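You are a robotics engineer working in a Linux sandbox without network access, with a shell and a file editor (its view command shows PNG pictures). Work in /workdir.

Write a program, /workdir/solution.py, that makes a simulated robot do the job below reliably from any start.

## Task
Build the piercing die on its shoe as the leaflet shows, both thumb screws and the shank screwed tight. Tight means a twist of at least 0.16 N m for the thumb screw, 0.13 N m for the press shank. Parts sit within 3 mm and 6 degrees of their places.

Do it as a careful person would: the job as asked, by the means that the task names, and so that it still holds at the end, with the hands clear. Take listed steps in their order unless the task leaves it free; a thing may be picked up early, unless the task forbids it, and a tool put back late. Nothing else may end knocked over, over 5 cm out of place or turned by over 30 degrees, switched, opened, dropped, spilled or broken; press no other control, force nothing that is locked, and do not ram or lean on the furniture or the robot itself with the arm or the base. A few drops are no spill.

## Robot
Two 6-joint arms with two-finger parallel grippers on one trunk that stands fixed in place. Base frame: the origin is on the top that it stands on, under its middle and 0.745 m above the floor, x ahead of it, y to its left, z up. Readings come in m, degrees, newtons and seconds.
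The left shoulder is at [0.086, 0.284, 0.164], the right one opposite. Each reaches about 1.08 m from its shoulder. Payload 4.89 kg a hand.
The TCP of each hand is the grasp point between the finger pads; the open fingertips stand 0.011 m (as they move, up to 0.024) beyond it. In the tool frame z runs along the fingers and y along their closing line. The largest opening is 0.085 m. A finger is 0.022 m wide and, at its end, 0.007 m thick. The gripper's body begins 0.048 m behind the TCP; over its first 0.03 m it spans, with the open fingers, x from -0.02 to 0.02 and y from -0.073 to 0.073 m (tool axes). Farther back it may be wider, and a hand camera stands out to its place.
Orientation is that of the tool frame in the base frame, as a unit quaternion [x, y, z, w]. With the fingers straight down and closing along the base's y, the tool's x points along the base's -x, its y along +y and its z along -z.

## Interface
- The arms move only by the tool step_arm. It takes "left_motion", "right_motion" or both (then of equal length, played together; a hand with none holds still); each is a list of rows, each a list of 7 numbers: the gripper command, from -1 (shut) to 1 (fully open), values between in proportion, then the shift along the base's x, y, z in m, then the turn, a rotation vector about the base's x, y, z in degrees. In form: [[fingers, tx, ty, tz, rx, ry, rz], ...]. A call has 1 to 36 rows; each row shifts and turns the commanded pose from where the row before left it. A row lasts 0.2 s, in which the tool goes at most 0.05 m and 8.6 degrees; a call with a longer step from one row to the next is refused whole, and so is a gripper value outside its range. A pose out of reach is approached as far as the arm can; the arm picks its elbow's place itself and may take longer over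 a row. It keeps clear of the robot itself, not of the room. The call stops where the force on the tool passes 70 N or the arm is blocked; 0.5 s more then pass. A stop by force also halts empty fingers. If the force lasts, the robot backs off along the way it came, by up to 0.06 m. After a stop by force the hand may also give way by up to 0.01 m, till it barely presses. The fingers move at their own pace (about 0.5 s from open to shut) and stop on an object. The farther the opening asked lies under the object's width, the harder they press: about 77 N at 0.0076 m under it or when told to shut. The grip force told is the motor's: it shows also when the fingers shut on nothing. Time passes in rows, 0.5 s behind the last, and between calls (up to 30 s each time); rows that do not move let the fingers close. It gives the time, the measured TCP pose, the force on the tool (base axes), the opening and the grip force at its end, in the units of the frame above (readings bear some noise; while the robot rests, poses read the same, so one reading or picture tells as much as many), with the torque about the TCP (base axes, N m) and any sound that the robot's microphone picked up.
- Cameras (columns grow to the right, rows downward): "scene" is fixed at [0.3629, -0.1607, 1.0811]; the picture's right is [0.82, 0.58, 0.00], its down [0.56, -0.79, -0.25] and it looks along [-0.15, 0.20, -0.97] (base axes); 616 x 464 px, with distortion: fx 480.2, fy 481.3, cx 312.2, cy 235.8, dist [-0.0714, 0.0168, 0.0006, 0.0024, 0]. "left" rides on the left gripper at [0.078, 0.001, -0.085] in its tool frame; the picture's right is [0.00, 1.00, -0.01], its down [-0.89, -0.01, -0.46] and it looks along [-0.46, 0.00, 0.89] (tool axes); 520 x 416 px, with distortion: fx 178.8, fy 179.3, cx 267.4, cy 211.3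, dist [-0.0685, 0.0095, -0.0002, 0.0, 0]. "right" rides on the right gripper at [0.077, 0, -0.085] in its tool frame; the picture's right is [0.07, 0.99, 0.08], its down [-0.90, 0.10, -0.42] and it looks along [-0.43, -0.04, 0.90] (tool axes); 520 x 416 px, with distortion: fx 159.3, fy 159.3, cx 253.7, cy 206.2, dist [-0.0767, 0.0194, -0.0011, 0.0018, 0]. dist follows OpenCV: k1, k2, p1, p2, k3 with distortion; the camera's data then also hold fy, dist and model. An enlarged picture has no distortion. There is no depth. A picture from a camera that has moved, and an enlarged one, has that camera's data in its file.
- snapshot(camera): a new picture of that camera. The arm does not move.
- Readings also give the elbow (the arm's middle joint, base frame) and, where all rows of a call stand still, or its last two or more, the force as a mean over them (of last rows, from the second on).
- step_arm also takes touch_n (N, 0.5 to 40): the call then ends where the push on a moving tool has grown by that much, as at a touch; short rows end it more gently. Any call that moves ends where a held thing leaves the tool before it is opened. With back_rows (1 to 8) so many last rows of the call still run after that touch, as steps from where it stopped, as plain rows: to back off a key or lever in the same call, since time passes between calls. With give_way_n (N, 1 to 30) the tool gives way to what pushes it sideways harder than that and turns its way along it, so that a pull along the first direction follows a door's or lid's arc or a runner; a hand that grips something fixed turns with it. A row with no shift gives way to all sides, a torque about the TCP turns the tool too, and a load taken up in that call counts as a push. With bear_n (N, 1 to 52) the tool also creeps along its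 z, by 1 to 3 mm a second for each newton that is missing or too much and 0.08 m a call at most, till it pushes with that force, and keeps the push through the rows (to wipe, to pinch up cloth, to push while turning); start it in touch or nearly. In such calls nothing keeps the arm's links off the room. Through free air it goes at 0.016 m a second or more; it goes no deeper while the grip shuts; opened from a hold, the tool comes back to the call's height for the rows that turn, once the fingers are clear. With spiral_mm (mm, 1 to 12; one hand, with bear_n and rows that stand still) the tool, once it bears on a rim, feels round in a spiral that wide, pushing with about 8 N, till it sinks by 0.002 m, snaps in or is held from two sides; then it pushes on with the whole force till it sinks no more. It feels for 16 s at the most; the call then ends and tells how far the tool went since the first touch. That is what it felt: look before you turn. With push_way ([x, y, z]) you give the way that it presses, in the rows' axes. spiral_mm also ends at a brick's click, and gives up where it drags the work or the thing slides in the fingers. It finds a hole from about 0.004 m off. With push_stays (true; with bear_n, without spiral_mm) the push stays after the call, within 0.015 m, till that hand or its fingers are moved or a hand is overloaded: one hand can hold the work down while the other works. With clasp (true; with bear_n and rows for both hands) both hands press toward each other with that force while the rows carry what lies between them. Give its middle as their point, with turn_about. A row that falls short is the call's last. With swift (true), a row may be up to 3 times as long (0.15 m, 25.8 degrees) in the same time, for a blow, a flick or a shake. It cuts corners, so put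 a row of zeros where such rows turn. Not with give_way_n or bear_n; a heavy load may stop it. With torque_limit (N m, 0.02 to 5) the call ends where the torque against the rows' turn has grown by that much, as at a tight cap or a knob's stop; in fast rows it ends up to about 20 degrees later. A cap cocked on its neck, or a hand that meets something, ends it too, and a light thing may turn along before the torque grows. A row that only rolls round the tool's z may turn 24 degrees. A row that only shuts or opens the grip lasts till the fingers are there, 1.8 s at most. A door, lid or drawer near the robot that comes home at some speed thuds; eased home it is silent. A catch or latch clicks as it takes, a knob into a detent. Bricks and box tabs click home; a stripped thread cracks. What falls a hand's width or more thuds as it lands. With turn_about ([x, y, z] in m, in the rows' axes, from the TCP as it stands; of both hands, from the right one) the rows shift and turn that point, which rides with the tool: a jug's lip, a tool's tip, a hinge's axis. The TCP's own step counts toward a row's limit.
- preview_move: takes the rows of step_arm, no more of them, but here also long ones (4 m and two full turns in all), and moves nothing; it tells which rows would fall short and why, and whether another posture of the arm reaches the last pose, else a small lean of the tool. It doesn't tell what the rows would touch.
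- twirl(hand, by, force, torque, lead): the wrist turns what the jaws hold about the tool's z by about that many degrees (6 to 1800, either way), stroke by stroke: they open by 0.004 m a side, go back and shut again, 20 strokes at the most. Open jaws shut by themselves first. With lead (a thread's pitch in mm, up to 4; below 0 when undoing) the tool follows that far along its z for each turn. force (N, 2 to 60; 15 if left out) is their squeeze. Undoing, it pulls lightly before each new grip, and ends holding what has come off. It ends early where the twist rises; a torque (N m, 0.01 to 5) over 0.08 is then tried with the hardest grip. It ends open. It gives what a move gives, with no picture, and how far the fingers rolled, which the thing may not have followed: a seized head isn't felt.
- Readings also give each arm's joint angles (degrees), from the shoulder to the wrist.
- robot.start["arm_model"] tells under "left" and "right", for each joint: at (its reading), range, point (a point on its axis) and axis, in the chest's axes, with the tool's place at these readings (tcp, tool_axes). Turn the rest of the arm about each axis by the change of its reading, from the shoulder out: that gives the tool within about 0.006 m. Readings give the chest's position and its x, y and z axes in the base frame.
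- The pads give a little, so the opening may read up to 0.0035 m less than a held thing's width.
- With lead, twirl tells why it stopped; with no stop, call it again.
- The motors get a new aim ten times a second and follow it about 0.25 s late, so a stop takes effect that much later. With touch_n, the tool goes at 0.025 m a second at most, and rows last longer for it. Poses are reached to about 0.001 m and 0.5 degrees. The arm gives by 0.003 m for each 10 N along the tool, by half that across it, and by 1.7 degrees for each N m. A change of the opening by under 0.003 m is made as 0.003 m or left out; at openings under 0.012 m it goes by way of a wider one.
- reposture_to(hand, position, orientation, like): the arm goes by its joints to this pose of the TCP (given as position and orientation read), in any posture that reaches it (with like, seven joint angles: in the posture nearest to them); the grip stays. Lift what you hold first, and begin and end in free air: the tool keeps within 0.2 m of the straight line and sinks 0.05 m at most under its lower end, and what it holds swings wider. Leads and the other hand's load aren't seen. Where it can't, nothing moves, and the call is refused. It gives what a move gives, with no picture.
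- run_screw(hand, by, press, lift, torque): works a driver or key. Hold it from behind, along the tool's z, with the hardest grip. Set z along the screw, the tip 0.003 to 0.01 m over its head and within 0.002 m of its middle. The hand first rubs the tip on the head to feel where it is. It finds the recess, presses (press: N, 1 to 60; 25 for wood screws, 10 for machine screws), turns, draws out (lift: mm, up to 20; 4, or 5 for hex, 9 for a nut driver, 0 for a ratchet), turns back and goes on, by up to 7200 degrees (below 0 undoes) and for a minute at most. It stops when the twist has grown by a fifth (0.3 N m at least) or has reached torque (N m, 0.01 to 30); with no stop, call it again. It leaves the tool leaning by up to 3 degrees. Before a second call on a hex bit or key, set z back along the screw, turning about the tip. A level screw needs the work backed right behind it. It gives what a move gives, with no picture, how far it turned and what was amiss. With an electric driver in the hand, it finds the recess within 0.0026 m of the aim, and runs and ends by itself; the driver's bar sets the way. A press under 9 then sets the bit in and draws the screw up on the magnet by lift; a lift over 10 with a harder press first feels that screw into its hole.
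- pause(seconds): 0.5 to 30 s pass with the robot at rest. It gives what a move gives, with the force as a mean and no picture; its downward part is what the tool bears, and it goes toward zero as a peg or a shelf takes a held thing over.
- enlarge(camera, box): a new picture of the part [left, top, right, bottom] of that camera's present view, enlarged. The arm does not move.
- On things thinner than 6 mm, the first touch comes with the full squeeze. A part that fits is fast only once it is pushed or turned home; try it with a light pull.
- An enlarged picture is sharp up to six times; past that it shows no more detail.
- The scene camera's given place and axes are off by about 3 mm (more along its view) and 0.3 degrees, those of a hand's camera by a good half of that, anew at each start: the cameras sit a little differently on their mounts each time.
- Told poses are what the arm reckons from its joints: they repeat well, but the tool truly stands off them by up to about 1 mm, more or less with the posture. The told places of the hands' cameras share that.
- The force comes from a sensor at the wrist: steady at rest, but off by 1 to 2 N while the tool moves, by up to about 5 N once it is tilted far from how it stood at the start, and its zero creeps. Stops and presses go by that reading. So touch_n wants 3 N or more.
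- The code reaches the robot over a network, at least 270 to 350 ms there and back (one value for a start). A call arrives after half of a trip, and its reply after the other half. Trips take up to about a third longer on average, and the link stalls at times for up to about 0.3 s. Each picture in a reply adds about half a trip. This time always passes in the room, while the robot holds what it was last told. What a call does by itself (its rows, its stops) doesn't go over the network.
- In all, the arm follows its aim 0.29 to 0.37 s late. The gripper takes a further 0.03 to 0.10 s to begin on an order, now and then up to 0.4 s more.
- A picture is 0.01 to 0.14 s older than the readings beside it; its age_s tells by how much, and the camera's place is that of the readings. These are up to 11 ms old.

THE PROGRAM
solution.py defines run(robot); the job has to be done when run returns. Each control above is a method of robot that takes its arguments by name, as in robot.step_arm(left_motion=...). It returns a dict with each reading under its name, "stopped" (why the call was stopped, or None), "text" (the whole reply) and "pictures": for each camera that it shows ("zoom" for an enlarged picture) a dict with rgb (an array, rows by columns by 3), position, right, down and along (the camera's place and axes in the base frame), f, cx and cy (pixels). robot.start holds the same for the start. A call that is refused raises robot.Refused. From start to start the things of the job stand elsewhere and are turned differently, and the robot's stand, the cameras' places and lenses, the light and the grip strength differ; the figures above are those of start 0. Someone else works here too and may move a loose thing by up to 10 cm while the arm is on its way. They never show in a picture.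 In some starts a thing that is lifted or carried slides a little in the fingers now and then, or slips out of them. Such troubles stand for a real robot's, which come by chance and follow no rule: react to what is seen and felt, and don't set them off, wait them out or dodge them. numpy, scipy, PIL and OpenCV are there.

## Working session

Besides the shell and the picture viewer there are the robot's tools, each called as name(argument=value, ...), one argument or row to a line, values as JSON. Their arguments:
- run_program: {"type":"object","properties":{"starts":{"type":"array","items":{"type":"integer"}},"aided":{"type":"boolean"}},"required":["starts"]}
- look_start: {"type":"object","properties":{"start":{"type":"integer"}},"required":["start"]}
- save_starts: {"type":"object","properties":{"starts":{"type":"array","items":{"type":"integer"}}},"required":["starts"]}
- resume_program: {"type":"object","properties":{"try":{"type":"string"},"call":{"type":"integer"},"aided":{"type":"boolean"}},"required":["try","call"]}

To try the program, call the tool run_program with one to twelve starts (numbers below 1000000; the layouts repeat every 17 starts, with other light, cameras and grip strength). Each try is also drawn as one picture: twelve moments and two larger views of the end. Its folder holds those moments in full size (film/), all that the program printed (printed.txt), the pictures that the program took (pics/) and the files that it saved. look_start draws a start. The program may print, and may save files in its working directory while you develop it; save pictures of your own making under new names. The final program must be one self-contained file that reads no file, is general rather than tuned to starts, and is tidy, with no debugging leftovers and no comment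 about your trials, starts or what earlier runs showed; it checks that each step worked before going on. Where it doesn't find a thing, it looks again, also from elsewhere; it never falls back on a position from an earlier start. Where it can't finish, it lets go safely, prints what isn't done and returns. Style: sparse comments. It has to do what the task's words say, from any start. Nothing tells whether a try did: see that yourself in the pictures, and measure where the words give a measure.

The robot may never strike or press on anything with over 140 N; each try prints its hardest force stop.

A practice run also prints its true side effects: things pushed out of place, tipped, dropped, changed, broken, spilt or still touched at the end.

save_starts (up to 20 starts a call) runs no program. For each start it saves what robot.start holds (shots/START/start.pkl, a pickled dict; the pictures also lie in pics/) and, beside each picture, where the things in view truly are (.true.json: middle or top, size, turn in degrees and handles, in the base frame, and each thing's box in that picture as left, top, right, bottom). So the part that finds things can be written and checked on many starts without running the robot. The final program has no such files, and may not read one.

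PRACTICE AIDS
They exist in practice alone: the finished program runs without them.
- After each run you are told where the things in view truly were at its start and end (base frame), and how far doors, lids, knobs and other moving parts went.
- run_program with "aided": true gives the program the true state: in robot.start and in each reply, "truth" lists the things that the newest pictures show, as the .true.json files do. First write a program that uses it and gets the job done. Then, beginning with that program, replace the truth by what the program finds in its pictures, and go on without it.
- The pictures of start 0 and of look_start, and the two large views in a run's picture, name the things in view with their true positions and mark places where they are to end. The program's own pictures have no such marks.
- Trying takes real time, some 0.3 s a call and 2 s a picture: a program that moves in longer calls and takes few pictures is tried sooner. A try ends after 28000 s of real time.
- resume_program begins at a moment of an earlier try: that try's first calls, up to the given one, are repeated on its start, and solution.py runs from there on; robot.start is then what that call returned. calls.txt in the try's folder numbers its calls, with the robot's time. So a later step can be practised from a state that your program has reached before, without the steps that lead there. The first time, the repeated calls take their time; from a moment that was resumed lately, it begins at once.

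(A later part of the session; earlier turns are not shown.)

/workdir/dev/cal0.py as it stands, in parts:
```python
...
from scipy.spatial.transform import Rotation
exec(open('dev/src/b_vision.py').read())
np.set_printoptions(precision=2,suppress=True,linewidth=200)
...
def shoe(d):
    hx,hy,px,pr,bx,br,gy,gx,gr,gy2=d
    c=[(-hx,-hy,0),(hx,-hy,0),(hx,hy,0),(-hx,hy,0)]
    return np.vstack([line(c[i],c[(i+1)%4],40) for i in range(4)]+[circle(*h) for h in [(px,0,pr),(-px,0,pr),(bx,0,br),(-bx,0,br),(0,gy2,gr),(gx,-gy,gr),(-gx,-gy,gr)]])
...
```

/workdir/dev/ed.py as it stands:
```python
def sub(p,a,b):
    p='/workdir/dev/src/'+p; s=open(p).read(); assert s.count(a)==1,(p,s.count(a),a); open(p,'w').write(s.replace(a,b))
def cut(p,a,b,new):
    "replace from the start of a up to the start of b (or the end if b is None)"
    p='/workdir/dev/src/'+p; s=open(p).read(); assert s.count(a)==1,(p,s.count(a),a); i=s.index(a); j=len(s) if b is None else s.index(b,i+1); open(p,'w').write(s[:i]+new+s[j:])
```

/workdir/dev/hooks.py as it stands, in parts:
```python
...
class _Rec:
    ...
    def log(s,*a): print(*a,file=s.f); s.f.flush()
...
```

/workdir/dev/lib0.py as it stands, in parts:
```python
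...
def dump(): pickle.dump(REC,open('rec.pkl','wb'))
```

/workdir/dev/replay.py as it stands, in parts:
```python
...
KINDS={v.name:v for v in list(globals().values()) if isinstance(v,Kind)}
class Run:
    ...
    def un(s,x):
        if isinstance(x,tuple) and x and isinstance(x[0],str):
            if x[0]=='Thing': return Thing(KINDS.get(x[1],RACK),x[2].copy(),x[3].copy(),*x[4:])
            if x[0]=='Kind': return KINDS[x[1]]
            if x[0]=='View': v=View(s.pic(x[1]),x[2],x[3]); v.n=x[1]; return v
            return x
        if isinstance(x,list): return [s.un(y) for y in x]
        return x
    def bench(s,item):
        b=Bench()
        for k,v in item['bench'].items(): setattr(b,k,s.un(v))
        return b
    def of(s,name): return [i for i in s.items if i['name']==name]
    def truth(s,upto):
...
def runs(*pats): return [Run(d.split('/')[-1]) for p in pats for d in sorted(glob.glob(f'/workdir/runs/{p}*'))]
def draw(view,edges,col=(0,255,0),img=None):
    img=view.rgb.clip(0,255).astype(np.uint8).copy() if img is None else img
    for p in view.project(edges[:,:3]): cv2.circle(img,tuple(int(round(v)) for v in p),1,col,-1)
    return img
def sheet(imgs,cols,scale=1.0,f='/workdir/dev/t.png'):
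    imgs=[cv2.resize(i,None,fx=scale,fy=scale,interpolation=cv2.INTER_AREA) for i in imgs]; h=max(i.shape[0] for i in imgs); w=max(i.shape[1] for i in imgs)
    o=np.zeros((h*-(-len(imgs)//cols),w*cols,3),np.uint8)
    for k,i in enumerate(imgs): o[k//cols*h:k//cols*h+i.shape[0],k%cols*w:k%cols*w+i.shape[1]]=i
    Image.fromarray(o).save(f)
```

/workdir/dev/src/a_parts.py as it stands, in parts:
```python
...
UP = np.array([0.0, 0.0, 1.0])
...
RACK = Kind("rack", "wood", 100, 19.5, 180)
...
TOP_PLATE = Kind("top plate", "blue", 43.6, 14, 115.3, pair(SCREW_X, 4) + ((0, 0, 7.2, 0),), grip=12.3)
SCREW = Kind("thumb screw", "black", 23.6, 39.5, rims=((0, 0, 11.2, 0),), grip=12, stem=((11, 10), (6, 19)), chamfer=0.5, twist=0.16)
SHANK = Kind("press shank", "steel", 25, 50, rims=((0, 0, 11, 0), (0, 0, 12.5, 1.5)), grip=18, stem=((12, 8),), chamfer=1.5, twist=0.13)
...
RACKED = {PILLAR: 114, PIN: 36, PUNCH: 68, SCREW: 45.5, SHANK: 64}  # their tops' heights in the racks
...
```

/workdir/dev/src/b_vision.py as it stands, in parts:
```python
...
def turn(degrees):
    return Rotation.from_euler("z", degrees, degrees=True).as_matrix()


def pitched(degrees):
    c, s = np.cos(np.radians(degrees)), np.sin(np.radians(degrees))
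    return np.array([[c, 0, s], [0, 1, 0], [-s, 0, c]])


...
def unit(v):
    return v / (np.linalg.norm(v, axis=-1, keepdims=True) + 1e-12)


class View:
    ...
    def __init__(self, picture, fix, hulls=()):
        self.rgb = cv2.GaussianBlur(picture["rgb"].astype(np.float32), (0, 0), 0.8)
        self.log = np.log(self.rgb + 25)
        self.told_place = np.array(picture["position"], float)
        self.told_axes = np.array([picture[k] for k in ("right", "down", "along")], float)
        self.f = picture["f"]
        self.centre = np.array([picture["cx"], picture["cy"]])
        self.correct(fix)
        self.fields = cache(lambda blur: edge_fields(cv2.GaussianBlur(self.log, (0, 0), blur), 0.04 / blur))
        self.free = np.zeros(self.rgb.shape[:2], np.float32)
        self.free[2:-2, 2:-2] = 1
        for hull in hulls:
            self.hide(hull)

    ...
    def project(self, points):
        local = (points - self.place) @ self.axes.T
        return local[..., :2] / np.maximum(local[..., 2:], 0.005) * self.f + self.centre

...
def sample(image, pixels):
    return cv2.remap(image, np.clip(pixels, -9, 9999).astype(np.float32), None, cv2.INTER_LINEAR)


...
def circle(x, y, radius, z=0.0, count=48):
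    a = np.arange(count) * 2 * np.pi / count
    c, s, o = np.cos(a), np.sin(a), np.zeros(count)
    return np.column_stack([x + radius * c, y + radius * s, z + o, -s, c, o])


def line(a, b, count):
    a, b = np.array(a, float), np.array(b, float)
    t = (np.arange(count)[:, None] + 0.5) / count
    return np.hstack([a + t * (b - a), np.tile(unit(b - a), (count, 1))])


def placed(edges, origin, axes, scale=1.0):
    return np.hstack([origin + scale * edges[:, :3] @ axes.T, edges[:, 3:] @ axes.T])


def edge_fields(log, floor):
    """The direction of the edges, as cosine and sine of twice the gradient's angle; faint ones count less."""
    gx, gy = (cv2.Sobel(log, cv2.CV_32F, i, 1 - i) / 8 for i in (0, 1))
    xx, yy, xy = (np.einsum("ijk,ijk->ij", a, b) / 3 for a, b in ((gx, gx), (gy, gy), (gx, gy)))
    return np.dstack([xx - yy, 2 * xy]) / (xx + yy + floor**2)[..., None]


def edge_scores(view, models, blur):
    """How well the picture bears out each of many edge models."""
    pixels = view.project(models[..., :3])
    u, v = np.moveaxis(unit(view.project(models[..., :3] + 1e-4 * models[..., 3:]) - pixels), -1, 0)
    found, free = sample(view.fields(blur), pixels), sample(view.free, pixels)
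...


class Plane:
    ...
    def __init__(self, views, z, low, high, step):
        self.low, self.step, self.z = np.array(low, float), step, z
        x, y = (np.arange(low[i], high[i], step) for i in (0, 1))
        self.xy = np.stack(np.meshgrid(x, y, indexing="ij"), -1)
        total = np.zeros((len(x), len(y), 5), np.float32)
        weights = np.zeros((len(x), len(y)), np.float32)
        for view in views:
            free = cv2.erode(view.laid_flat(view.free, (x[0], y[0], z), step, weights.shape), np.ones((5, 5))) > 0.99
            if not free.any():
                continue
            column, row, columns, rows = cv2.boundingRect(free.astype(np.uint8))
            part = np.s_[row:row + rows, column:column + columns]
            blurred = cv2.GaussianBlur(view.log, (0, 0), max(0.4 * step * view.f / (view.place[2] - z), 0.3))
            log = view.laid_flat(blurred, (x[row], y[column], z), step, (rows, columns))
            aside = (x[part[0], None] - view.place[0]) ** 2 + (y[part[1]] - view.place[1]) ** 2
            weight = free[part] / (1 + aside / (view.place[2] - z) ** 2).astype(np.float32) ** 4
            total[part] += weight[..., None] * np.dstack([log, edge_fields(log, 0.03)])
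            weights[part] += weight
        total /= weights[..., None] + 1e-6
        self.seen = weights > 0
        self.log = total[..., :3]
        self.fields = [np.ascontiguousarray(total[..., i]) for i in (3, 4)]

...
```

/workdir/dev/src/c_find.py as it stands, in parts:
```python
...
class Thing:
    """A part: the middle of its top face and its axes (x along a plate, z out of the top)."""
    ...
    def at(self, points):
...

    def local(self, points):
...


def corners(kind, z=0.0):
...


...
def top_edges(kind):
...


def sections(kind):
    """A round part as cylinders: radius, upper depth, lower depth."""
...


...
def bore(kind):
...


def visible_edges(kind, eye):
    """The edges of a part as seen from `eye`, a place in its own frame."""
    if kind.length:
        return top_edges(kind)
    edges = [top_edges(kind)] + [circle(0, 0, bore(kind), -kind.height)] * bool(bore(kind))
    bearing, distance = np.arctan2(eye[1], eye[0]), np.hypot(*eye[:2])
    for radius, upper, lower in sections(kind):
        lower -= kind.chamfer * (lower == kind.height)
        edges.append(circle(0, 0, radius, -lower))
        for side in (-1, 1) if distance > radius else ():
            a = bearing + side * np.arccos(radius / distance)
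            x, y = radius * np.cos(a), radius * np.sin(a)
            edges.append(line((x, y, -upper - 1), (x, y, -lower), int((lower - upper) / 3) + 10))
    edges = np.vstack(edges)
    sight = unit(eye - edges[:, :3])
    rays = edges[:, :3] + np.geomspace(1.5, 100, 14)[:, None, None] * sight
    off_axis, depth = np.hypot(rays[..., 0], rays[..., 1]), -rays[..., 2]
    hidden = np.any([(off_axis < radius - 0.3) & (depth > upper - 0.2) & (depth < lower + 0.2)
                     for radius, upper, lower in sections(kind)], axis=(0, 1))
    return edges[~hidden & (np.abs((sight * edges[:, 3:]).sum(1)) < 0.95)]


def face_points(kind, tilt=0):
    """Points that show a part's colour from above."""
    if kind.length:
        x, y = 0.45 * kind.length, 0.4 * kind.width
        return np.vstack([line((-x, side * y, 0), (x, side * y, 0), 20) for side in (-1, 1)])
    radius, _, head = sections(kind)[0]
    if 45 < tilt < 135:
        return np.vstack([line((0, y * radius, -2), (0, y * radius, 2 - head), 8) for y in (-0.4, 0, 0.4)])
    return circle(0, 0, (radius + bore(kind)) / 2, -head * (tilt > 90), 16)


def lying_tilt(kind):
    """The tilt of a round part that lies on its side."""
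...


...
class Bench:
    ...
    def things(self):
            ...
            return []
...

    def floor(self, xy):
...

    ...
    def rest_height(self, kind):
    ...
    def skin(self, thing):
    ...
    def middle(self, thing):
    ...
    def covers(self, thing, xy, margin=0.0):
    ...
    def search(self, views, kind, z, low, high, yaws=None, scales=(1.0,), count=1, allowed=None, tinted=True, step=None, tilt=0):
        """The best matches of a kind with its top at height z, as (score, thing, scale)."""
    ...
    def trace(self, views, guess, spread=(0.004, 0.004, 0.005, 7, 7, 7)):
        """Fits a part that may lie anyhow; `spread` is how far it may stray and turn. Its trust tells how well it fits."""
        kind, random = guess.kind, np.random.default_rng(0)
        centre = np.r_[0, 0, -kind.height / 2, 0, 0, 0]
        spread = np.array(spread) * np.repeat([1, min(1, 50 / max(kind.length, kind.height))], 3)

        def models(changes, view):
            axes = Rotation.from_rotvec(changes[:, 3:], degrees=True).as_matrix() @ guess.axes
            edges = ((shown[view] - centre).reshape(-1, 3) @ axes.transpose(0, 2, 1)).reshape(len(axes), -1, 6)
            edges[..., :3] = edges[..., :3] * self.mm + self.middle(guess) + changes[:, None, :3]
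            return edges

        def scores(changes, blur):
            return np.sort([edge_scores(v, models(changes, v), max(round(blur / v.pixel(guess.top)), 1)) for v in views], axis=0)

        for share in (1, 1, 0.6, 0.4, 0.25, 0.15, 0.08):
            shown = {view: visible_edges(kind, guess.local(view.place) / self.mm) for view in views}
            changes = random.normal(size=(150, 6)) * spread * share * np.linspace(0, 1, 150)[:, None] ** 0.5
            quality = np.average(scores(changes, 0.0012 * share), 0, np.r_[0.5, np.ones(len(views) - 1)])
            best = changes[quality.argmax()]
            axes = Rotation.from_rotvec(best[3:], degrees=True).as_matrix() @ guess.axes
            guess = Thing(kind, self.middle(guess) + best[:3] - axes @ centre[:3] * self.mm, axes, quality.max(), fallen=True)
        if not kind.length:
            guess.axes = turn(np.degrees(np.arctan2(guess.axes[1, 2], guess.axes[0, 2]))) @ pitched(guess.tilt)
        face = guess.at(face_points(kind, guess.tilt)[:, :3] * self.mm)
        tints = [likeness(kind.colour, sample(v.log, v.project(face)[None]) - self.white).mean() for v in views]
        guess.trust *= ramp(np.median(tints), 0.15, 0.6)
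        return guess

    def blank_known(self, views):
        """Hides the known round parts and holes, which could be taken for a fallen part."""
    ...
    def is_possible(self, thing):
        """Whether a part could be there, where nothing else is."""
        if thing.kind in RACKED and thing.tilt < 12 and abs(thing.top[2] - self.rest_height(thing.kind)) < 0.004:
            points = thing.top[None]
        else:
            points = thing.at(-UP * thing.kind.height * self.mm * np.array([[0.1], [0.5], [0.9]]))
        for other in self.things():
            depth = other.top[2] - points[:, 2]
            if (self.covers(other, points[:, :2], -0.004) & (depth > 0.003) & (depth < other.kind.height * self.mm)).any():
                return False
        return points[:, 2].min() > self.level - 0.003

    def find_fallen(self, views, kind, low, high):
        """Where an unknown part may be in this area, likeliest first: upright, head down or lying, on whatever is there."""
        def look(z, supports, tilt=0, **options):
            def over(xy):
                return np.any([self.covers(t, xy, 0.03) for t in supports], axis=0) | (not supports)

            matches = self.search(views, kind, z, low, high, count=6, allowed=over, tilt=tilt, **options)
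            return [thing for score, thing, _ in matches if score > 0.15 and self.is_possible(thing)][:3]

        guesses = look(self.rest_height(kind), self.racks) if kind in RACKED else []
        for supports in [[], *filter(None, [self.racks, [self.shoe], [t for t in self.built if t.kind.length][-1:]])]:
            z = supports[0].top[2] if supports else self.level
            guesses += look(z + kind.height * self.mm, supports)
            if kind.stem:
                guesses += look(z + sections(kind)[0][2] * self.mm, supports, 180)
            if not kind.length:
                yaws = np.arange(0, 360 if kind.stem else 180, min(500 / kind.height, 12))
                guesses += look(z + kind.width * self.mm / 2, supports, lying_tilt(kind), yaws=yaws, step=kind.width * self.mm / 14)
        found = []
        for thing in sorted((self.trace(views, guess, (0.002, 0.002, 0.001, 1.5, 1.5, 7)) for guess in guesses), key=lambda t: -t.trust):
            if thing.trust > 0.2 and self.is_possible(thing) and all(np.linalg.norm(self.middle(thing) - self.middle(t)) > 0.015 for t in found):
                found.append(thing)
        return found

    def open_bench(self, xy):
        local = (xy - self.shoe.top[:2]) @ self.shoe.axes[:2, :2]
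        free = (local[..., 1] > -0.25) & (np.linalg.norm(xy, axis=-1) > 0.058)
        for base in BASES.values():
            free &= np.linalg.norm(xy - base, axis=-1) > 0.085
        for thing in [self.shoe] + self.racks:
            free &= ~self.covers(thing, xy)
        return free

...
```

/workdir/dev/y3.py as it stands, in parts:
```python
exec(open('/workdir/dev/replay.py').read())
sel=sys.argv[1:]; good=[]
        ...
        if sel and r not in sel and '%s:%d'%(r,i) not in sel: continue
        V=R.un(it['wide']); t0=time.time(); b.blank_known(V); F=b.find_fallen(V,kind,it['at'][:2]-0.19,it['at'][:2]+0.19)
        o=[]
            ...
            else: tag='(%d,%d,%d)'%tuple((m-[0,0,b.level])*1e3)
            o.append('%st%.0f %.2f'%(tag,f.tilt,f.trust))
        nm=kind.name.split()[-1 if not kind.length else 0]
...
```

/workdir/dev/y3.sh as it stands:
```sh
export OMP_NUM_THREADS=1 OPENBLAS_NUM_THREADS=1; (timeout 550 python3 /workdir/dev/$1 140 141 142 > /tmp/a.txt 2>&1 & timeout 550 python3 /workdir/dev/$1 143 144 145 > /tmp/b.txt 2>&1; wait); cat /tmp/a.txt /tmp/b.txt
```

```bash
cd /workdir && cat > dev/y4.py <<'E'
exec(open('/workdir/dev/replay.py').read())
RR={R.name[-3:]:R for R in runs('021')}
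def crop(v,e,c=None,size=None):
    P=v.project(e[:,:3]); c=P.mean(0); size=int(max(np.ptp(P,axis=0).max()*1.5,60)); k=300/size
    im=cv2.getRectSubPix((v.rgb*1.6*(0.6+0.4*v.free[...,None])).clip(0,255).astype(np.uint8),(size,size),tuple(c)); im=cv2.resize(im,(300,300),interpolation=cv2.INTER_CUBIC)
    for p in (P[::2]-c)*k+149.5: cv2.circle(im,tuple(p.round().astype(int).tolist()),1,(0,255,0),-1)
    return im
imgs=[]
for a in sys.argv[1:]:
    r,i=a.split(':'); R=RR[r]; it=R.of('drop')[int(i)]; b=R.bench(it); kind=KINDS[it['kind']]; V=R.un(it['wide']); C=R.un(it['close']); t=it['truth'][0]
    b.blank_known(V+C); G=[]
    for yaw in range(0,360,15):
        A=turn(yaw)@pitched(t['tilt']); G.append(b.trace(C,Thing(kind,t['centre']+A[:,2]*kind.height*b.mm/2,A),(.001,.001,.001,2,2,7)))
    f=max(G,key=lambda g:g.trust)
    E=lambda v:placed(visible_edges(kind,f.local(v.place)/b.mm),f.top,f.axes,b.mm)
    face=f.at(face_points(kind,f.tilt)[:,:3]*b.mm)
    print(a,(b.middle(f)-t['centre'])*1e3,'%.0f %.2f'%(f.tilt,f.trust),np.array([edge_scores(v,E(v)[None],1)[0] for v in C+V]),np.array([(sample(v.log,v.project(face)[None])-b.white).mean((0,1)) for v in V]).ravel())
    for v in C+V: imgs.append(crop(v,E(v)))
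sheet(imgs,6,0.66)
E
python3 dev/y4.py 140:0 142:3 142:7 144:7 145:12 145:11
```

```text
140:0 [-0.56  0.27  0.42] 88 0.22 [0.2  0.11 0.28 0.26 0.28 0.21] [-0.19 -0.2  -0.21 -0.12 -0.13 -0.13 -0.15 -0.17 -0.17]
142:3 [-0.36 -0.21  1.41] 91 0.27 [0.27 0.29 0.23 0.1  0.26 0.17] [-0.37 -0.4  -0.38 -0.38 -0.41 -0.4  -0.37 -0.39 -0.38]
142:7 [-0.21 -0.87  0.64] 91 0.24 [0.27 0.25 0.15 0.31 0.23 0.12] [-0.57 -0.58 -0.57 -0.44 -0.46 -0.44 -0.53 -0.54 -0.53]
144:7 [0.7  0.81 1.27] 93 0.41 [0.41 0.43 0.37 0.42 0.42 0.36] [-0.26 -0.29 -0.28 -0.26 -0.29 -0.29 -0.36 -0.39 -0.4 ]
145:12 [ 0.4  -0.16  1.42] 89 0.27 [0.2  0.29 0.26 0.22 0.27 0.24] [-0.38 -0.39 -0.39 -0.4  -0.41 -0.41 -0.4  -0.42 -0.43]
145:11 [ 0.42 -0.15  1.13] 72 0.45 [0.36 0.47 0.47 0.3  0.35 0.29] [-0.45 -0.45 -0.45 -0.41 -0.43 -0.43 -0.48 -0.5  -0.49]
```

View /workdir/dev/t.png

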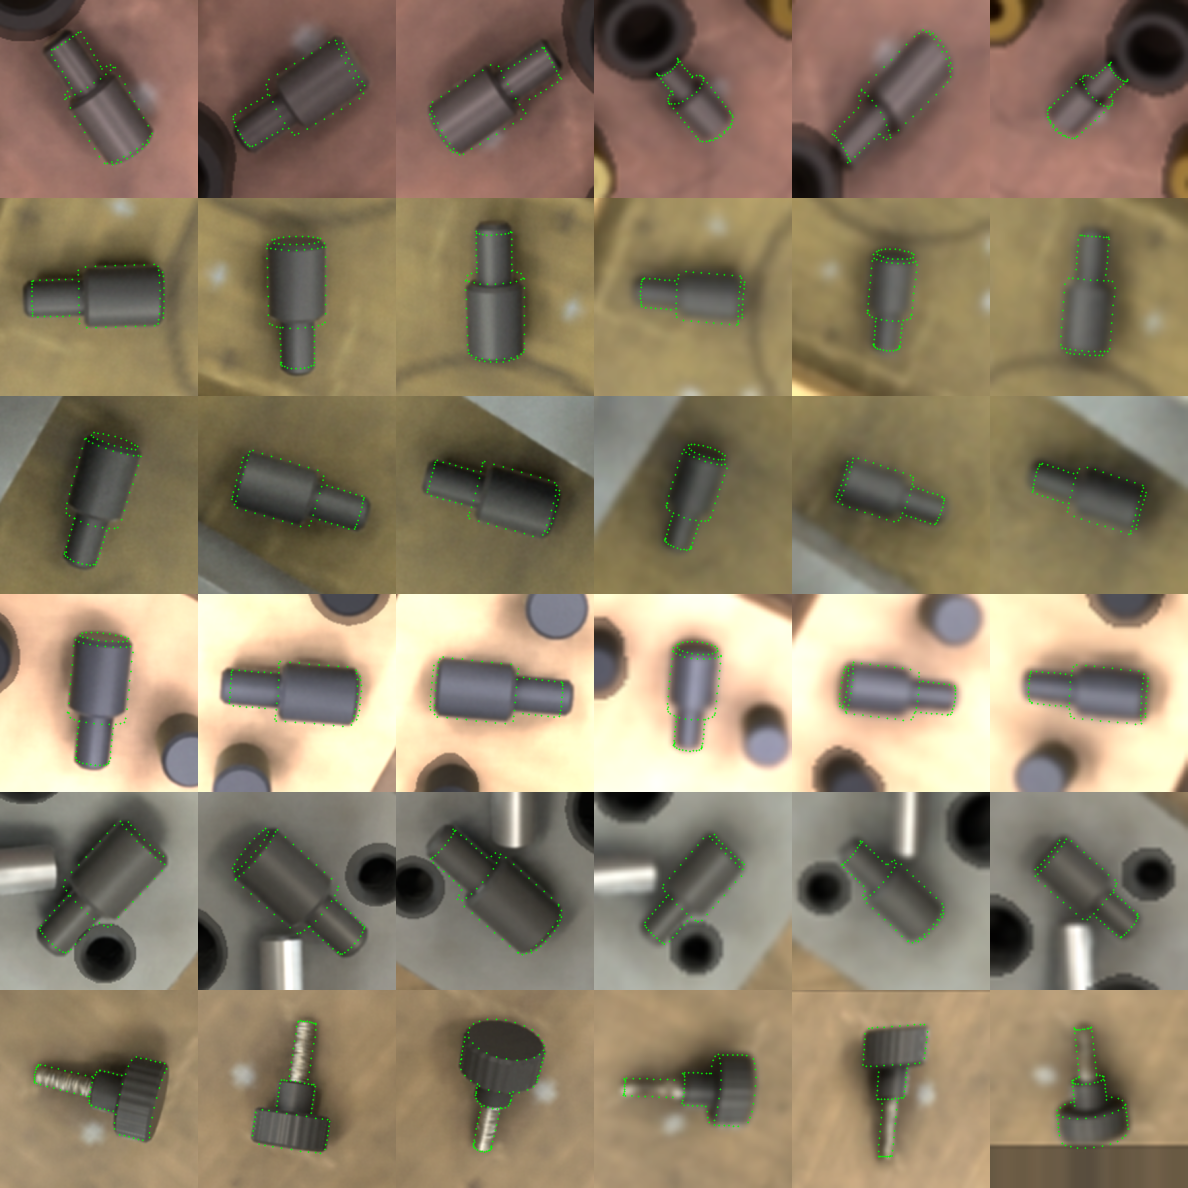

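```bash
cd /workdir && cat > /tmp/e1.py <<'E'
exec(open('/workdir/dev/ed.py').read())
cut('c_find.py','def visible_edges','def face_points','''@cache
def profile(kind):
    """The depths and radii of a round part's corners."""
    points = [(depth, radius) for radius, upper, lower in sections(kind) for depth in (upper + 0.01, lower)]
    (_, head), (_, foot), face = points[0], points[-1], kind.rims[0][2]
    return np.array([(0, face), (head - face, head), *points[1:-1], (kind.height - kind.chamfer, foot),
                     (kind.height, foot - 0.6 * kind.chamfer)])


def visible_edges(kind, eye):
    """A part's outline and the end that faces `eye`, a place in its own frame."""
    if kind.length:
        return top_edges(kind)
    edges = [circle(0, 0, radius, -depth, int(2 * radius) + 24) for depth, radius in profile(kind)]
    bearing, distance = np.arctan2(eye[1], eye[0]), np.hypot(*eye[:2])
    for (radius, upper, lower), side in product(sections(kind), (-1, 1)):
        a = bearing + side * np.arccos(min(radius / (distance + 1e-9), 1))
        x, y = radius * np.cos(a), radius * np.sin(a)
        edges.append(line((x, y, -upper - 1), (x, y, 1 - lower), int(4 * np.sqrt((lower - upper) * distance / np.linalg.norm(eye))) + 1))
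    edges = np.vstack(edges)
    sight = unit(eye - edges[:, :3])
    across = np.cross(sight, edges[:, 3:])
    rays = edges[:, :3] + np.linspace(-1, 1, 31)[:, None, None] * kind.height * sight + [[0.35 * unit(across)], [-0.35 * unit(across)]]
    solid = np.hypot(rays[..., 0], rays[..., 1]) < np.interp(-rays[..., 2], *profile(kind).T, 0, 0)
    edges = [edges[~solid.any(1).all(0) & (np.linalg.norm(across, axis=1) > 0.15 + 0.45 * (edges[:, 5] == 0))]]
    if abs(eye[2]) > 0.6 * distance:
        depth, radius = profile(kind)[0 if eye[2] > 0 else -1]
        edges += [circle(0, 0, r, -depth, int(2 * r) + 24) for r in (radius, bore(kind)) if r]
    return np.vstack(edges)


''')
sub('b_vision.py','edge_fields(cv2.GaussianBlur(self.log, (0, 0), blur), 0.04 / blur))','edge_fields(cv2.GaussianBlur(vivid(self.log), (0, 0), blur), 0.04 / blur))')
sub('b_vision.py','def edge_fields','''def vivid(log):
    return log + 2 * (log - log.mean(2, keepdims=True))


def edge_fields''')
sub('a_parts.py','stem=((11, 10), (6, 19))','stem=((10, 10), (6, 19.5))')
E
python3 /tmp/e1.py; python3 dev/y4.py 140:0 142:3 142:7 144:7 145:12 145:11 | cut -c1-75; sed -i 's/np.dstack(\[log, edge_fields(log, 0.03)\])/np.dstack([log, edge_fields(vivid(log), 0.03)])/' dev/src/b_vision.py;  sh dev/y3.sh y3.py
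```

```text
140:0 [-0.15 -0.41 -0.44] 91 0.52 [0.51 0.46 0.55 0.53 0.54 0.49] [-0.19 -0
142:3 [-0.31 -0.18  1.47] 92 0.68 [0.65 0.72 0.65 0.59 0.65 0.67] [-0.37 -0
142:7 [-0.28 -0.61  1.14] 89 0.63 [0.61 0.67 0.53 0.64 0.67 0.54] [-0.56 -0
144:7 [0.82 0.64 0.41] 90 0.79 [0.78 0.73 0.82 0.77 0.78 0.78] [-0.25 -0.29
145:12 [ 0.43 -0.18  1.  ] 90 0.58 [0.54 0.63 0.52 0.57 0.53 0.56] [-0.38 -
145:11 [ 0.28 -0.06  1.33] 71 0.54 [0.51 0.55 0.55 0.4  0.51 0.47] [-0.42 -
140 8 screw t180 d77 6s (211,78,17)t179 0.58 | (210,72,48)t177 0.33 | (219,67,37)t70 0.33
141 0 shank t180 d67 6s *e5.7 t2 0.76 | (178,91,41)t91 0.38 | (148,350,10)t92 0.33
141 2 pin t27 d33 7s (168,-114,34)t89 0.49 | *e3.9 t5 0.45 | (151,-83,33)t91 0.34
141 6 pillar t90 d292 8s (154,-160,36)t90 0.55 | (130,-149,37)t88 0.53 | (140,-69,34)t88 0.47
141 9 ring t90 d139 3s (221,39,7)t0 0.76 | *e2.3 t90 0.71 | (219,42,33)t1 0.41
141 10 screw - 6s (226,292,27)t71 0.62 | (230,280,37)t174 0.49 | (148,216,8)t72 0.31
141 11 ring t0 d3 3s (131,-91,13)t93 0.64 | (151,-87,41)t90 0.51 | *e3.3 t3 0.44
142 5 pin t90 d34 7s (313,61,13)t5 0.46 | (162,-6,45)t174 0.44 | (144,26,36)t90 0.40
142 7 pin t90 d40 6s (314,63,11)t2 0.70 | *e1.2 t89 0.66 | (186,125,34)t92 0.43
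good 33 pin90:47/40 spr0:93/ pun87:71/34 top180:92/ rin0:71/61 str5:85/ pin0:79/73 sha0:80/ but0:92/55 pil90:77/38 but0:91/45 rin90:73/64 pil0:64/42 spr0:92/ scr73:64/ spr0:93/34 pun87:70/37 pin90:54/42 but180:90/23 str0:85/ pun87:78/39 pun0:72/31 but90:78/50 scr0:90/27 pin90:65/50 str0:85/ pil90:66/52 but0:88/33 rin0:80/41 pun13:92/ scr0:90/54 spr0:91/ spr0:91/
143 4 screw - 5s (247,141,7)t73 0.59 | (237,146,19)t179 0.37 | (152,102,47)t176 0.30
144 8 screw - 5s (227,133,14)t1 0.68 | (67,118,5)t75 0.51 | (201,124,9)t72 0.35
144 12 stripper t0 d67 1s 
145 4 ring t92 d27 3s (173,-15,43)t90 0.49 | *e10.4 t1 0.47 | (193,-138,34)t2 0.35
145 10 pin t90 d43 7s (194,-142,18)t6 0.52 | (188,-100,46)t175 0.46 | (156,-95,33)t88 0.43
145 12 pin t90 d14 7s (180,-14,41)t3 0.48 | *e4.1 t88 0.45 | (188,-106,17)t174 0.44
good 28 pin0:80/37 sha0:68/27 pil90:57/ pin0:80/41 but0:93/59 spr0:90/ but0:91/76 pin0:87/38 pun87:72/29 spr90:88/34 pil90:77/60 sha90:59/39 pil0:69/45 pin90:82/41 rin180:83/61 pun0:64/52 spr0:90/ but0:93/37 pun0:93/26 pun0:75/39 top0:92/ pin90:69/50 str172:85/ sha90:53/ pun76:46/44 rin0:77/41 scr72:51/45 spr0:93/
```

```bash
cd /workdir && cat > /tmp/e1.py <<'E'
exec(open('/workdir/dev/ed.py').read())
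sub('c_find.py','''        depth, radius = profile(kind)[0 if eye[2] > 0 else -1]
        edges += [circle(0, 0, r, -depth, int(2 * r) + 24) for r in (radius, bore(kind)) if r]
''','''        rims = profile(kind)[[0] if eye[2] > 0 else [-1, 2] if kind.stem else [-1]]
        edges += [circle(0, 0, r, -depth, int(2 * r) + 24) for depth, r in (*rims, (rims[0, 0], bore(kind))) if r]
''')
sub('c_find.py','return points[:, 2].min() > self.level - 0.003','return self.skin(thing)[:, 2].min() > self.level - 0.004')
cut('c_find.py','    def find_fallen','    def open_bench','''    def find_fallen(self, views, kind, xy, reach):
        """Where an unknown part may be about xy, likeliest first: upright, head down or lying, on whatever is there."""
        def look(z, supports, tilt=0, **options):
            def over(places):
                return np.any([self.covers(t, places, 0.03 + kind.length * self.mm) for t in supports], axis=0) | (not supports)

            matches = self.search(views, kind, z, xy - reach, xy + reach, count=6, allowed=over, tilt=tilt, **options)
            return [thing for score, thing, _ in matches if score > 0.15 and self.is_possible(thing)][:3]

        plates = [t for t in self.loose if t.kind.length]
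        levels = [(self.level, []), (self.rest_height(RACK), self.racks + plates), (self.shoe.top[2], [self.shoe] + plates)]
        levels += [(t.top[2], [t]) for t in self.built if t.kind.length][-2:]
        guesses = look(self.rest_height(kind), self.racks) if kind in RACKED else []
        for z, supports in levels:
            guesses += look(z + kind.height * self.mm, supports)
            if kind.stem:
                guesses += look(z + sections(kind)[0][2] * self.mm, supports, 180)
            if not kind.length:
                yaws = np.arange(0, 360 if kind.stem else 180, min(500 / kind.height, 12))
                guesses += look(z + kind.width * self.mm / 2, supports, lying_tilt(kind), yaws=yaws, step=kind.width * self.mm / 14)
        found = [self.trace(views, guess, (0.002, 0.002, 0.001, 1.5, 1.5, 7)) for guess in guesses]
        return sorted((t for t in found if t.trust > 0.3 and self.is_possible(t)), key=lambda t: -t.trust)

    def pin_down(self, views, guess):
        """A fallen part as close pictures show it near the guess, or None."""
        guesses = self.find_fallen(views, guess.kind, self.middle(guess)[:2], guess.kind.height * self.mm / 2 + 0.015)
        found = [self.trace(views, self.trace(views, t)) for t in guesses[:4] + [guess]]
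        return max((t for t in found if t.trust > 0.4 and self.is_possible(t)), key=lambda t: t.trust, default=None)

''')
E
python3 /tmp/e1.py; sed -i "s/it\['at'\]\[:2\]-0.19,it\['at'\]\[:2\]+0.19/it['at'][:2],0.19/" dev/y3.py
cat > dev/y5.py <<'E'
exec(open('/workdir/dev/replay.py').read())
sel=sys.argv[1:]; good=[]; rng=np.random.default_rng(0)
for R in runs('021'):
    r=R.name[-3:]; out={}
    for i,it in enumerate(R.of('drop')):
        if not it['close'] or (sel and r not in sel and '%s:%d'%(r,i) not in sel): continue
        b=R.bench(it); t=it['truth'][0]; kind=KINDS[it['kind']]
        V=R.un(it['close']); t0=time.time(); b.blank_known(V); f=b.pin_down(V,Thing(kind,t['centre']+UP*kind.height*b.mm/2+rng.normal(size=3)*.003))
        nm=kind.name.split()[-1 if not kind.length else 0]
        if f is None: print(r,i,nm,t['tilt'],None); continue
        out[i]=(f.top,f.axes)
        e=(b.middle(f)-t['centre'])*1e3; dt=f.tilt-t['tilt'] if kind.stem else min(abs(f.tilt-t['tilt']),abs(180-f.tilt-t['tilt']))
        if np.linalg.norm(e)<2.5 and abs(dt)<5: good.append('%s%d:%.0f/%.1f/%.0f'%(nm[:3],t['tilt'],f.trust*100,np.linalg.norm(e),dt))
        else: print(r,i,nm,t['tilt'],e,'%.0f %.2f %.0fs'%(f.tilt,f.trust,time.time()-t0))
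    if r in sel: pickle.dump(out,open('/tmp/poses%s.pkl'%r,'wb'))
print('good',len(good),*good)
E
sh dev/y3.sh y5.py
```

```text
141 2 pin 27 None
141 9 ring 90 None
141 11 ring 0 [ -5.52 -37.49 -15.35] 103 0.58 1s
142 0 punch 0 [1.25 0.26 2.16] 3 0.64 2s
142 5 pin 90 None
142 10 punch 13 [-0.44 -0.29 -1.77] 1 0.85 2s
good 29 pin90:52/0.9/-0 spr0:85/1.3/0 pun87:54/2.4/5 top180:90/0.8/0 rin0:63/0.9/1 str5:89/2.2/1 pin0:64/0.6/1 but0:87/0.5/0 pil90:70/0.6/0 but0:87/0.8/0 rin90:65/0.5/1 pil0:60/1.0/0 spr0:86/1.4/0 spr0:84/1.7/0 pun87:65/0.8/2 pil90:68/0.5/1 pin90:50/1.6/2 but180:87/0.8/0 str0:85/1.0/1 pun87:69/1.3/0 but90:76/0.8/0 pin90:68/1.4/3 str0:86/1.3/0 pil90:58/0.9/2 pin90:63/1.2/1 but0:75/0.8/0 rin0:67/1.0/0 spr0:79/0.8/0 spr0:81/1.4/0
144 11 spring 0 [1.23 1.02 1.93] 0 0.77 1s
145 4 ring 92 None
145 6 stripper 172 [ 0.46 -0.28 -1.37] 0 0.81 2s
145 8 punch 76 None
145 9 ring 0 [-0.47  0.15  0.69] 6 0.59 1s
145 10 pin 90 [ 22.43 -31.84   0.61] 89 0.60 2s
145 12 pin 90 [-18.39 -10.45   1.71] 89 0.42 2s
good 22 pin0:64/0.6/1 pil90:54/0.7/0 pin0:60/0.8/1 but0:89/1.7/1 spr0:83/2.3/0 but0:83/0.3/0 pin0:77/1.2/1 pun87:73/1.5/-1 spr90:77/1.6/1 pil90:70/1.0/0 pil0:63/0.9/0 pin90:79/1.1/-1 rin180:69/1.1/1 pun0:58/2.0/1 str0:88/2.4/1 but0:90/0.5/0 pun0:88/1.2/0 pun0:61/1.7/1 top0:88/0.7/1 pin90:57/0.9/1 scr72:53/1.8/-1 spr0:82/1.7/0
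```

```bash
cd /workdir
cat > dev/y6.py <<'E'
exec(open('/workdir/dev/replay.py').read())
RR={R.name[-3:]:R for R in runs('021')}
imgs=[]
for a in sys.argv[1:]:
    r,i=a.split(':'); R=RR[r]; it=R.of('drop')[int(i)]; b=R.bench(it); kind=KINDS[it['kind']]; C=R.un(it['close']); t=it['truth'][0]
    b.blank_known(C); f=b.pin_down(C,Thing(kind,t['centre']+UP*kind.height*b.mm/2))
    for v in C[:2]:
        im=(v.rgb*1.3*(0.6+0.4*v.free[...,None])).clip(0,255).astype(np.uint8)
        if f: draw(v,placed(visible_edges(kind,f.local(v.place)/b.mm),f.top,f.axes,b.mm),img=im)
        cv2.circle(im,tuple(v.project(np.array(t['centre'])).astype(int).tolist()),4,(255,0,255),-1); cv2.putText(im,a,(5,30),0,1,(255,255,0),2); imgs.append(im)
sheet(imgs,4,0.52)
E
python3 dev/y6.py 141:2 141:9 142:5 142:10 145:8 145:10 145:12 145:6
```

```text
(no output)
```

View /workdir/dev/t.png

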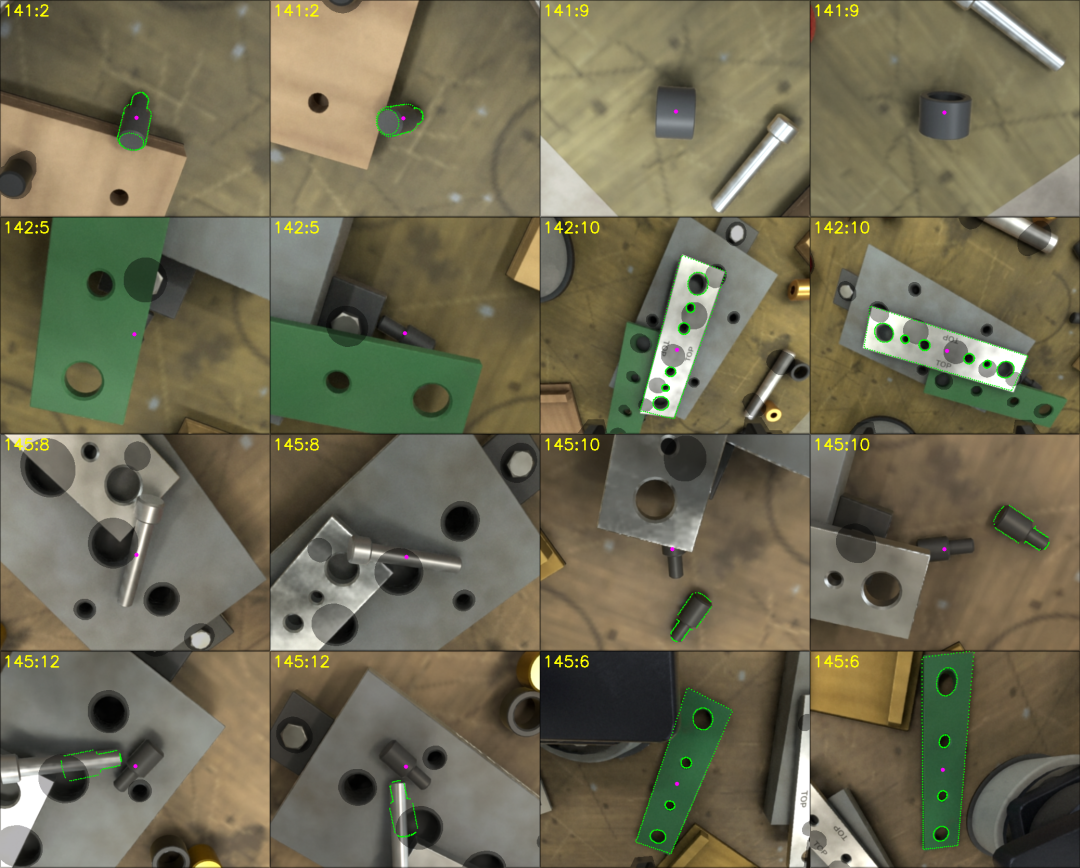

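```bash
cd /workdir && cat > /tmp/e1.py <<'E'
exec(open('/workdir/dev/ed.py').read())
sub('c_find.py','''        spread = np.array(spread) * np.repeat([1, min(1, 50 / max(kind.length, kind.height))], 3)
''','''        spread = np.array(spread) * np.r_[1, 1, 1, 50 / np.maximum([50, kind.length, kind.length], max(kind.height, 50))]
''')
sub('c_find.py','''            quality = np.average''','''            changes[:, 3:] = changes[:, 3:] @ turn(guess.yaw).T
            quality = np.average''')
E
python3 /tmp/e1.py
cat > /tmp/t.py <<'E'
exec(open('/workdir/dev/replay.py').read())
RR={R.name[-3:]:R for R in runs('021')}
for a in sys.argv[1:]:
    r,i=a.split(':'); R=RR[r]; it=R.of('drop')[int(i)]; b=R.bench(it); kind=KINDS[it['kind']]; C=R.un(it['close']); t=it['truth'][0]
    b.blank_known(C); c=np.array(t['centre'])
    print(a,[(sample(v.log,v.project(c[None])[None])-b.white)[0,0] for v in C],[ (u.kind.name,u.top-c) for u in b.things() if b.covers(u,c[:2])])
    if kind.length: f=b.pin_down(C,Thing(kind,c)); print(f.tilt,f.trust); continue
    for s,m,_ in b.search(C,kind,b.floor(c[:2])+kind.width*b.mm/2,c[:2]-.03,c[:2]+.03,np.arange(0,360,12.),count=6,tilt=90,step=kind.width*b.mm/14): print('  %.2f'%s,(b.middle(m)-c)*1e3,m.yaw,b.is_possible(m),b.trace(C,m,(0.002, 0.002, 0.001, 1.5, 1.5, 7)).trust)
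E
python3 /tmp/t.py 141:9 145:12 142:10 145:6
```

```text
141:9 [array([-0.27, -0.26, -0.22], dtype=float32), array([-0.36, -0.34, -0.3 ], dtype=float32), array([-0.3 , -0.29, -0.25], dtype=float32)] []
  0.53 [2.2  1.54 0.56] 48.00000000000001 True 0.27685868666750607
  0.07 [-28.02  38.11   0.56] -84.00000000000003 True 0.036177378189243915
  0.06 [ 7.16 -8.08  0.56] -72.00000000000003 True 0.08881388847907928
  0.02 [15.12 -2.43  0.56] -0.0 True 0.06978372267030596
  0.00 [-60.64 -51.76   0.56] -0.0 True 0.0005237538300799356
  0.00 [-60.64 -51.76   0.56] -0.0 True 0.0005237538300799356
145:12 [array([-0.44, -0.45, -0.46], dtype=float32), array([-0.37, -0.4 , -0.4 ], dtype=float32), array([-0.55, -0.56, -0.55], dtype=float32)] [('shoe', array([-0.02, -0.05, -0.01]))]
  0.61 [-18.12 -10.23   0.31] -131.99999999999997 True 0.40183533229906027
  0.52 [ 4.62 -1.6   0.31] -84.00000000000003 True 0.3422515058569949
  0.39 [ 0.05 -1.34  0.31] -108.00000000000001 True 0.3105648211331723
  0.35 [-30.89  -0.36   0.31] 36.0 True 0.13947575964959041
  0.32 [-10.17 -13.68   0.31] -120.00000000000001 True 0.1924584346560032
  0.27 [ 8.65 -7.97  0.31] 72.0 True 0.1198125299327504
142:10 [array([0.47, 0.45, 0.46], dtype=float32), array([0.2 , 0.18, 0.18], dtype=float32), array([0.41, 0.39, 0.37], dtype=float32)] [('shoe', array([-0.  ,  0.01, -0.01]))]
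12.863077156564703 0.9479124969910535
145:6 [array([-0.7 , -0.24, -0.51], dtype=float32), array([-0.7 , -0.27, -0.52], dtype=float32), array([-0.69, -0.27, -0.54], dtype=float32)] []
3.01241703155675 0.8130474136044381
```

```bash
cd /workdir && cat > /tmp/t.py <<'E'
exec(open('/workdir/dev/replay.py').read())
RR={R.name[-3:]:R for R in runs('021')}
for a in sys.argv[1:]:
    r,i=a.split(':'); R=RR[r]; it=R.of('drop')[int(i)]; b=R.bench(it); kind=KINDS[it['kind']]; C=R.un(it['close']); t=it['truth'][0]
    b.blank_known(C); c=np.array(t['centre'])
    print([(x['c']*1e3,x['n']) for x in R.truth(it['call']+100) if x['name']==kind.name and np.linalg.norm(x['c']-c)<0.03])
    for V in [[v] for v in C]+[C]:
        G=[]
        for yaw in range(0,360,20):
            A=turn(yaw)@pitched(t['tilt']); G.append(b.trace(V,Thing(kind,t['centre']+A[:,2]*kind.height*b.mm/2,A),(.002,.002,.0001,1,1,7)))
        f=max(G,key=lambda g:g.trust); print((b.middle(f)-c)*1e3,f.yaw,f.trust)
E
python3 /tmp/t.py 141:9 145:12
```

```text
[(array([293., 151.,   5.]), 374)]
[ 0.83  0.16 -0.13] 139.24187726098017 0.7377324302774136
[ 0.87 -0.5  -0.1 ] -40.29459589496356 0.7375664235333291
[ 0.06  0.23 -0.02] 138.87648077058125 0.7106192806612055
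[ 0.8  -0.12  0.17] 139.46631727520798 0.6371224453806965
[(array([225.,  31.,  33.]), 448)]
[ 0.57 -0.75 -0.06] 84.02641607952677 0.5416709390164385
[ 0.26 -0.46 -0.06] 83.25267302390077 0.6433537640409893
[-0.47  0.07  0.06] 88.72410508097678 0.4309453230660143
[ 0.4  -0.33  0.05] 84.00633250983377 0.5160957040989649
```

```bash
cd /workdir && cat > /tmp/e1.py <<'E'
exec(open('/workdir/dev/ed.py').read())
cut('c_find.py','    def pin_down','    def open_bench','''    def pin_down(self, views, guess):
        """A fallen part as close pictures show it near the guess, or None."""
        kind, found = guess.kind, []
        for thing in self.find_fallen(views, kind, self.middle(guess)[:2], kind.height * self.mm / 2 + 0.015)[:4] + [guess]:
            middle = self.middle(thing)
            for spin in map(turn, (0, 90, 180, 270) if 45 < thing.tilt < 135 else (0,)):
                found.append(self.trace(views, self.trace(views, Thing(kind, middle + spin @ (thing.top - middle), spin @ thing.axes))))
        return max((t for t in found if t.trust > 0.4 and self.is_possible(t)), key=lambda t: t.trust, default=None)

''')
sub('c_find.py','t.trust > 0.3 and self.is_possible(t)), key=lambda t: -t.trust','t.trust > 0.25 and self.is_possible(t)), key=lambda t: -t.trust')
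E
python3 /tmp/e1.py; sh dev/y3.sh y5.py
```

```text
141 2 pin 27 None
141 11 ring 0 [ -6.78 -39.32 -20.83] 96 0.58 2s
142 5 pin 90 None
good 32 pin90:53/0.9/-3 spr0:85/1.0/0 pun87:65/1.1/1 top180:90/0.8/1 rin0:63/0.9/1 str5:90/2.0/0 pin0:64/0.7/1 but0:87/0.5/0 pil90:70/0.4/0 but0:87/0.8/1 rin90:66/0.2/0 pil0:60/1.1/0 spr0:86/1.5/0 spr0:84/1.8/0 pun87:64/1.0/-0 pil90:68/0.6/0 pin90:49/1.3/4 but180:87/0.7/0 rin90:69/1.4/1 str0:85/1.2/1 pun87:68/1.0/1 pun0:63/2.1/3 but90:77/0.9/0 pin90:69/1.4/2 str0:86/1.4/1 pil90:59/0.7/1 pin90:63/1.1/1 but0:76/0.9/1 rin0:67/1.0/1 pun13:95/1.6/1 spr0:79/1.0/0 spr0:80/1.1/0
145 4 ring 92 None
145 8 punch 76 None
145 9 ring 0 [-0.63 -0.3   1.26] 6 0.58 1s
145 10 pin 90 [ 22.43 -31.76   0.26] 86 0.57 3s
good 25 pin0:64/0.9/1 pil90:54/0.8/0 pin0:60/0.7/2 but0:90/1.8/0 spr0:83/2.0/0 but0:83/0.4/0 pin0:77/1.3/0 pun87:73/1.9/-0 spr90:78/1.5/1 pil90:71/1.0/0 pil0:63/0.6/0 pin90:79/1.1/1 rin180:70/1.1/0 pun0:59/1.9/1 spr0:77/2.4/0 str0:88/2.4/0 but0:90/0.5/0 pun0:88/1.3/1 pun0:61/1.7/1 top0:88/0.9/0 pin90:56/0.6/-2 str172:84/0.8/0 scr72:52/1.5/-1 pin90:57/1.3/-2 spr0:82/1.4/0
```

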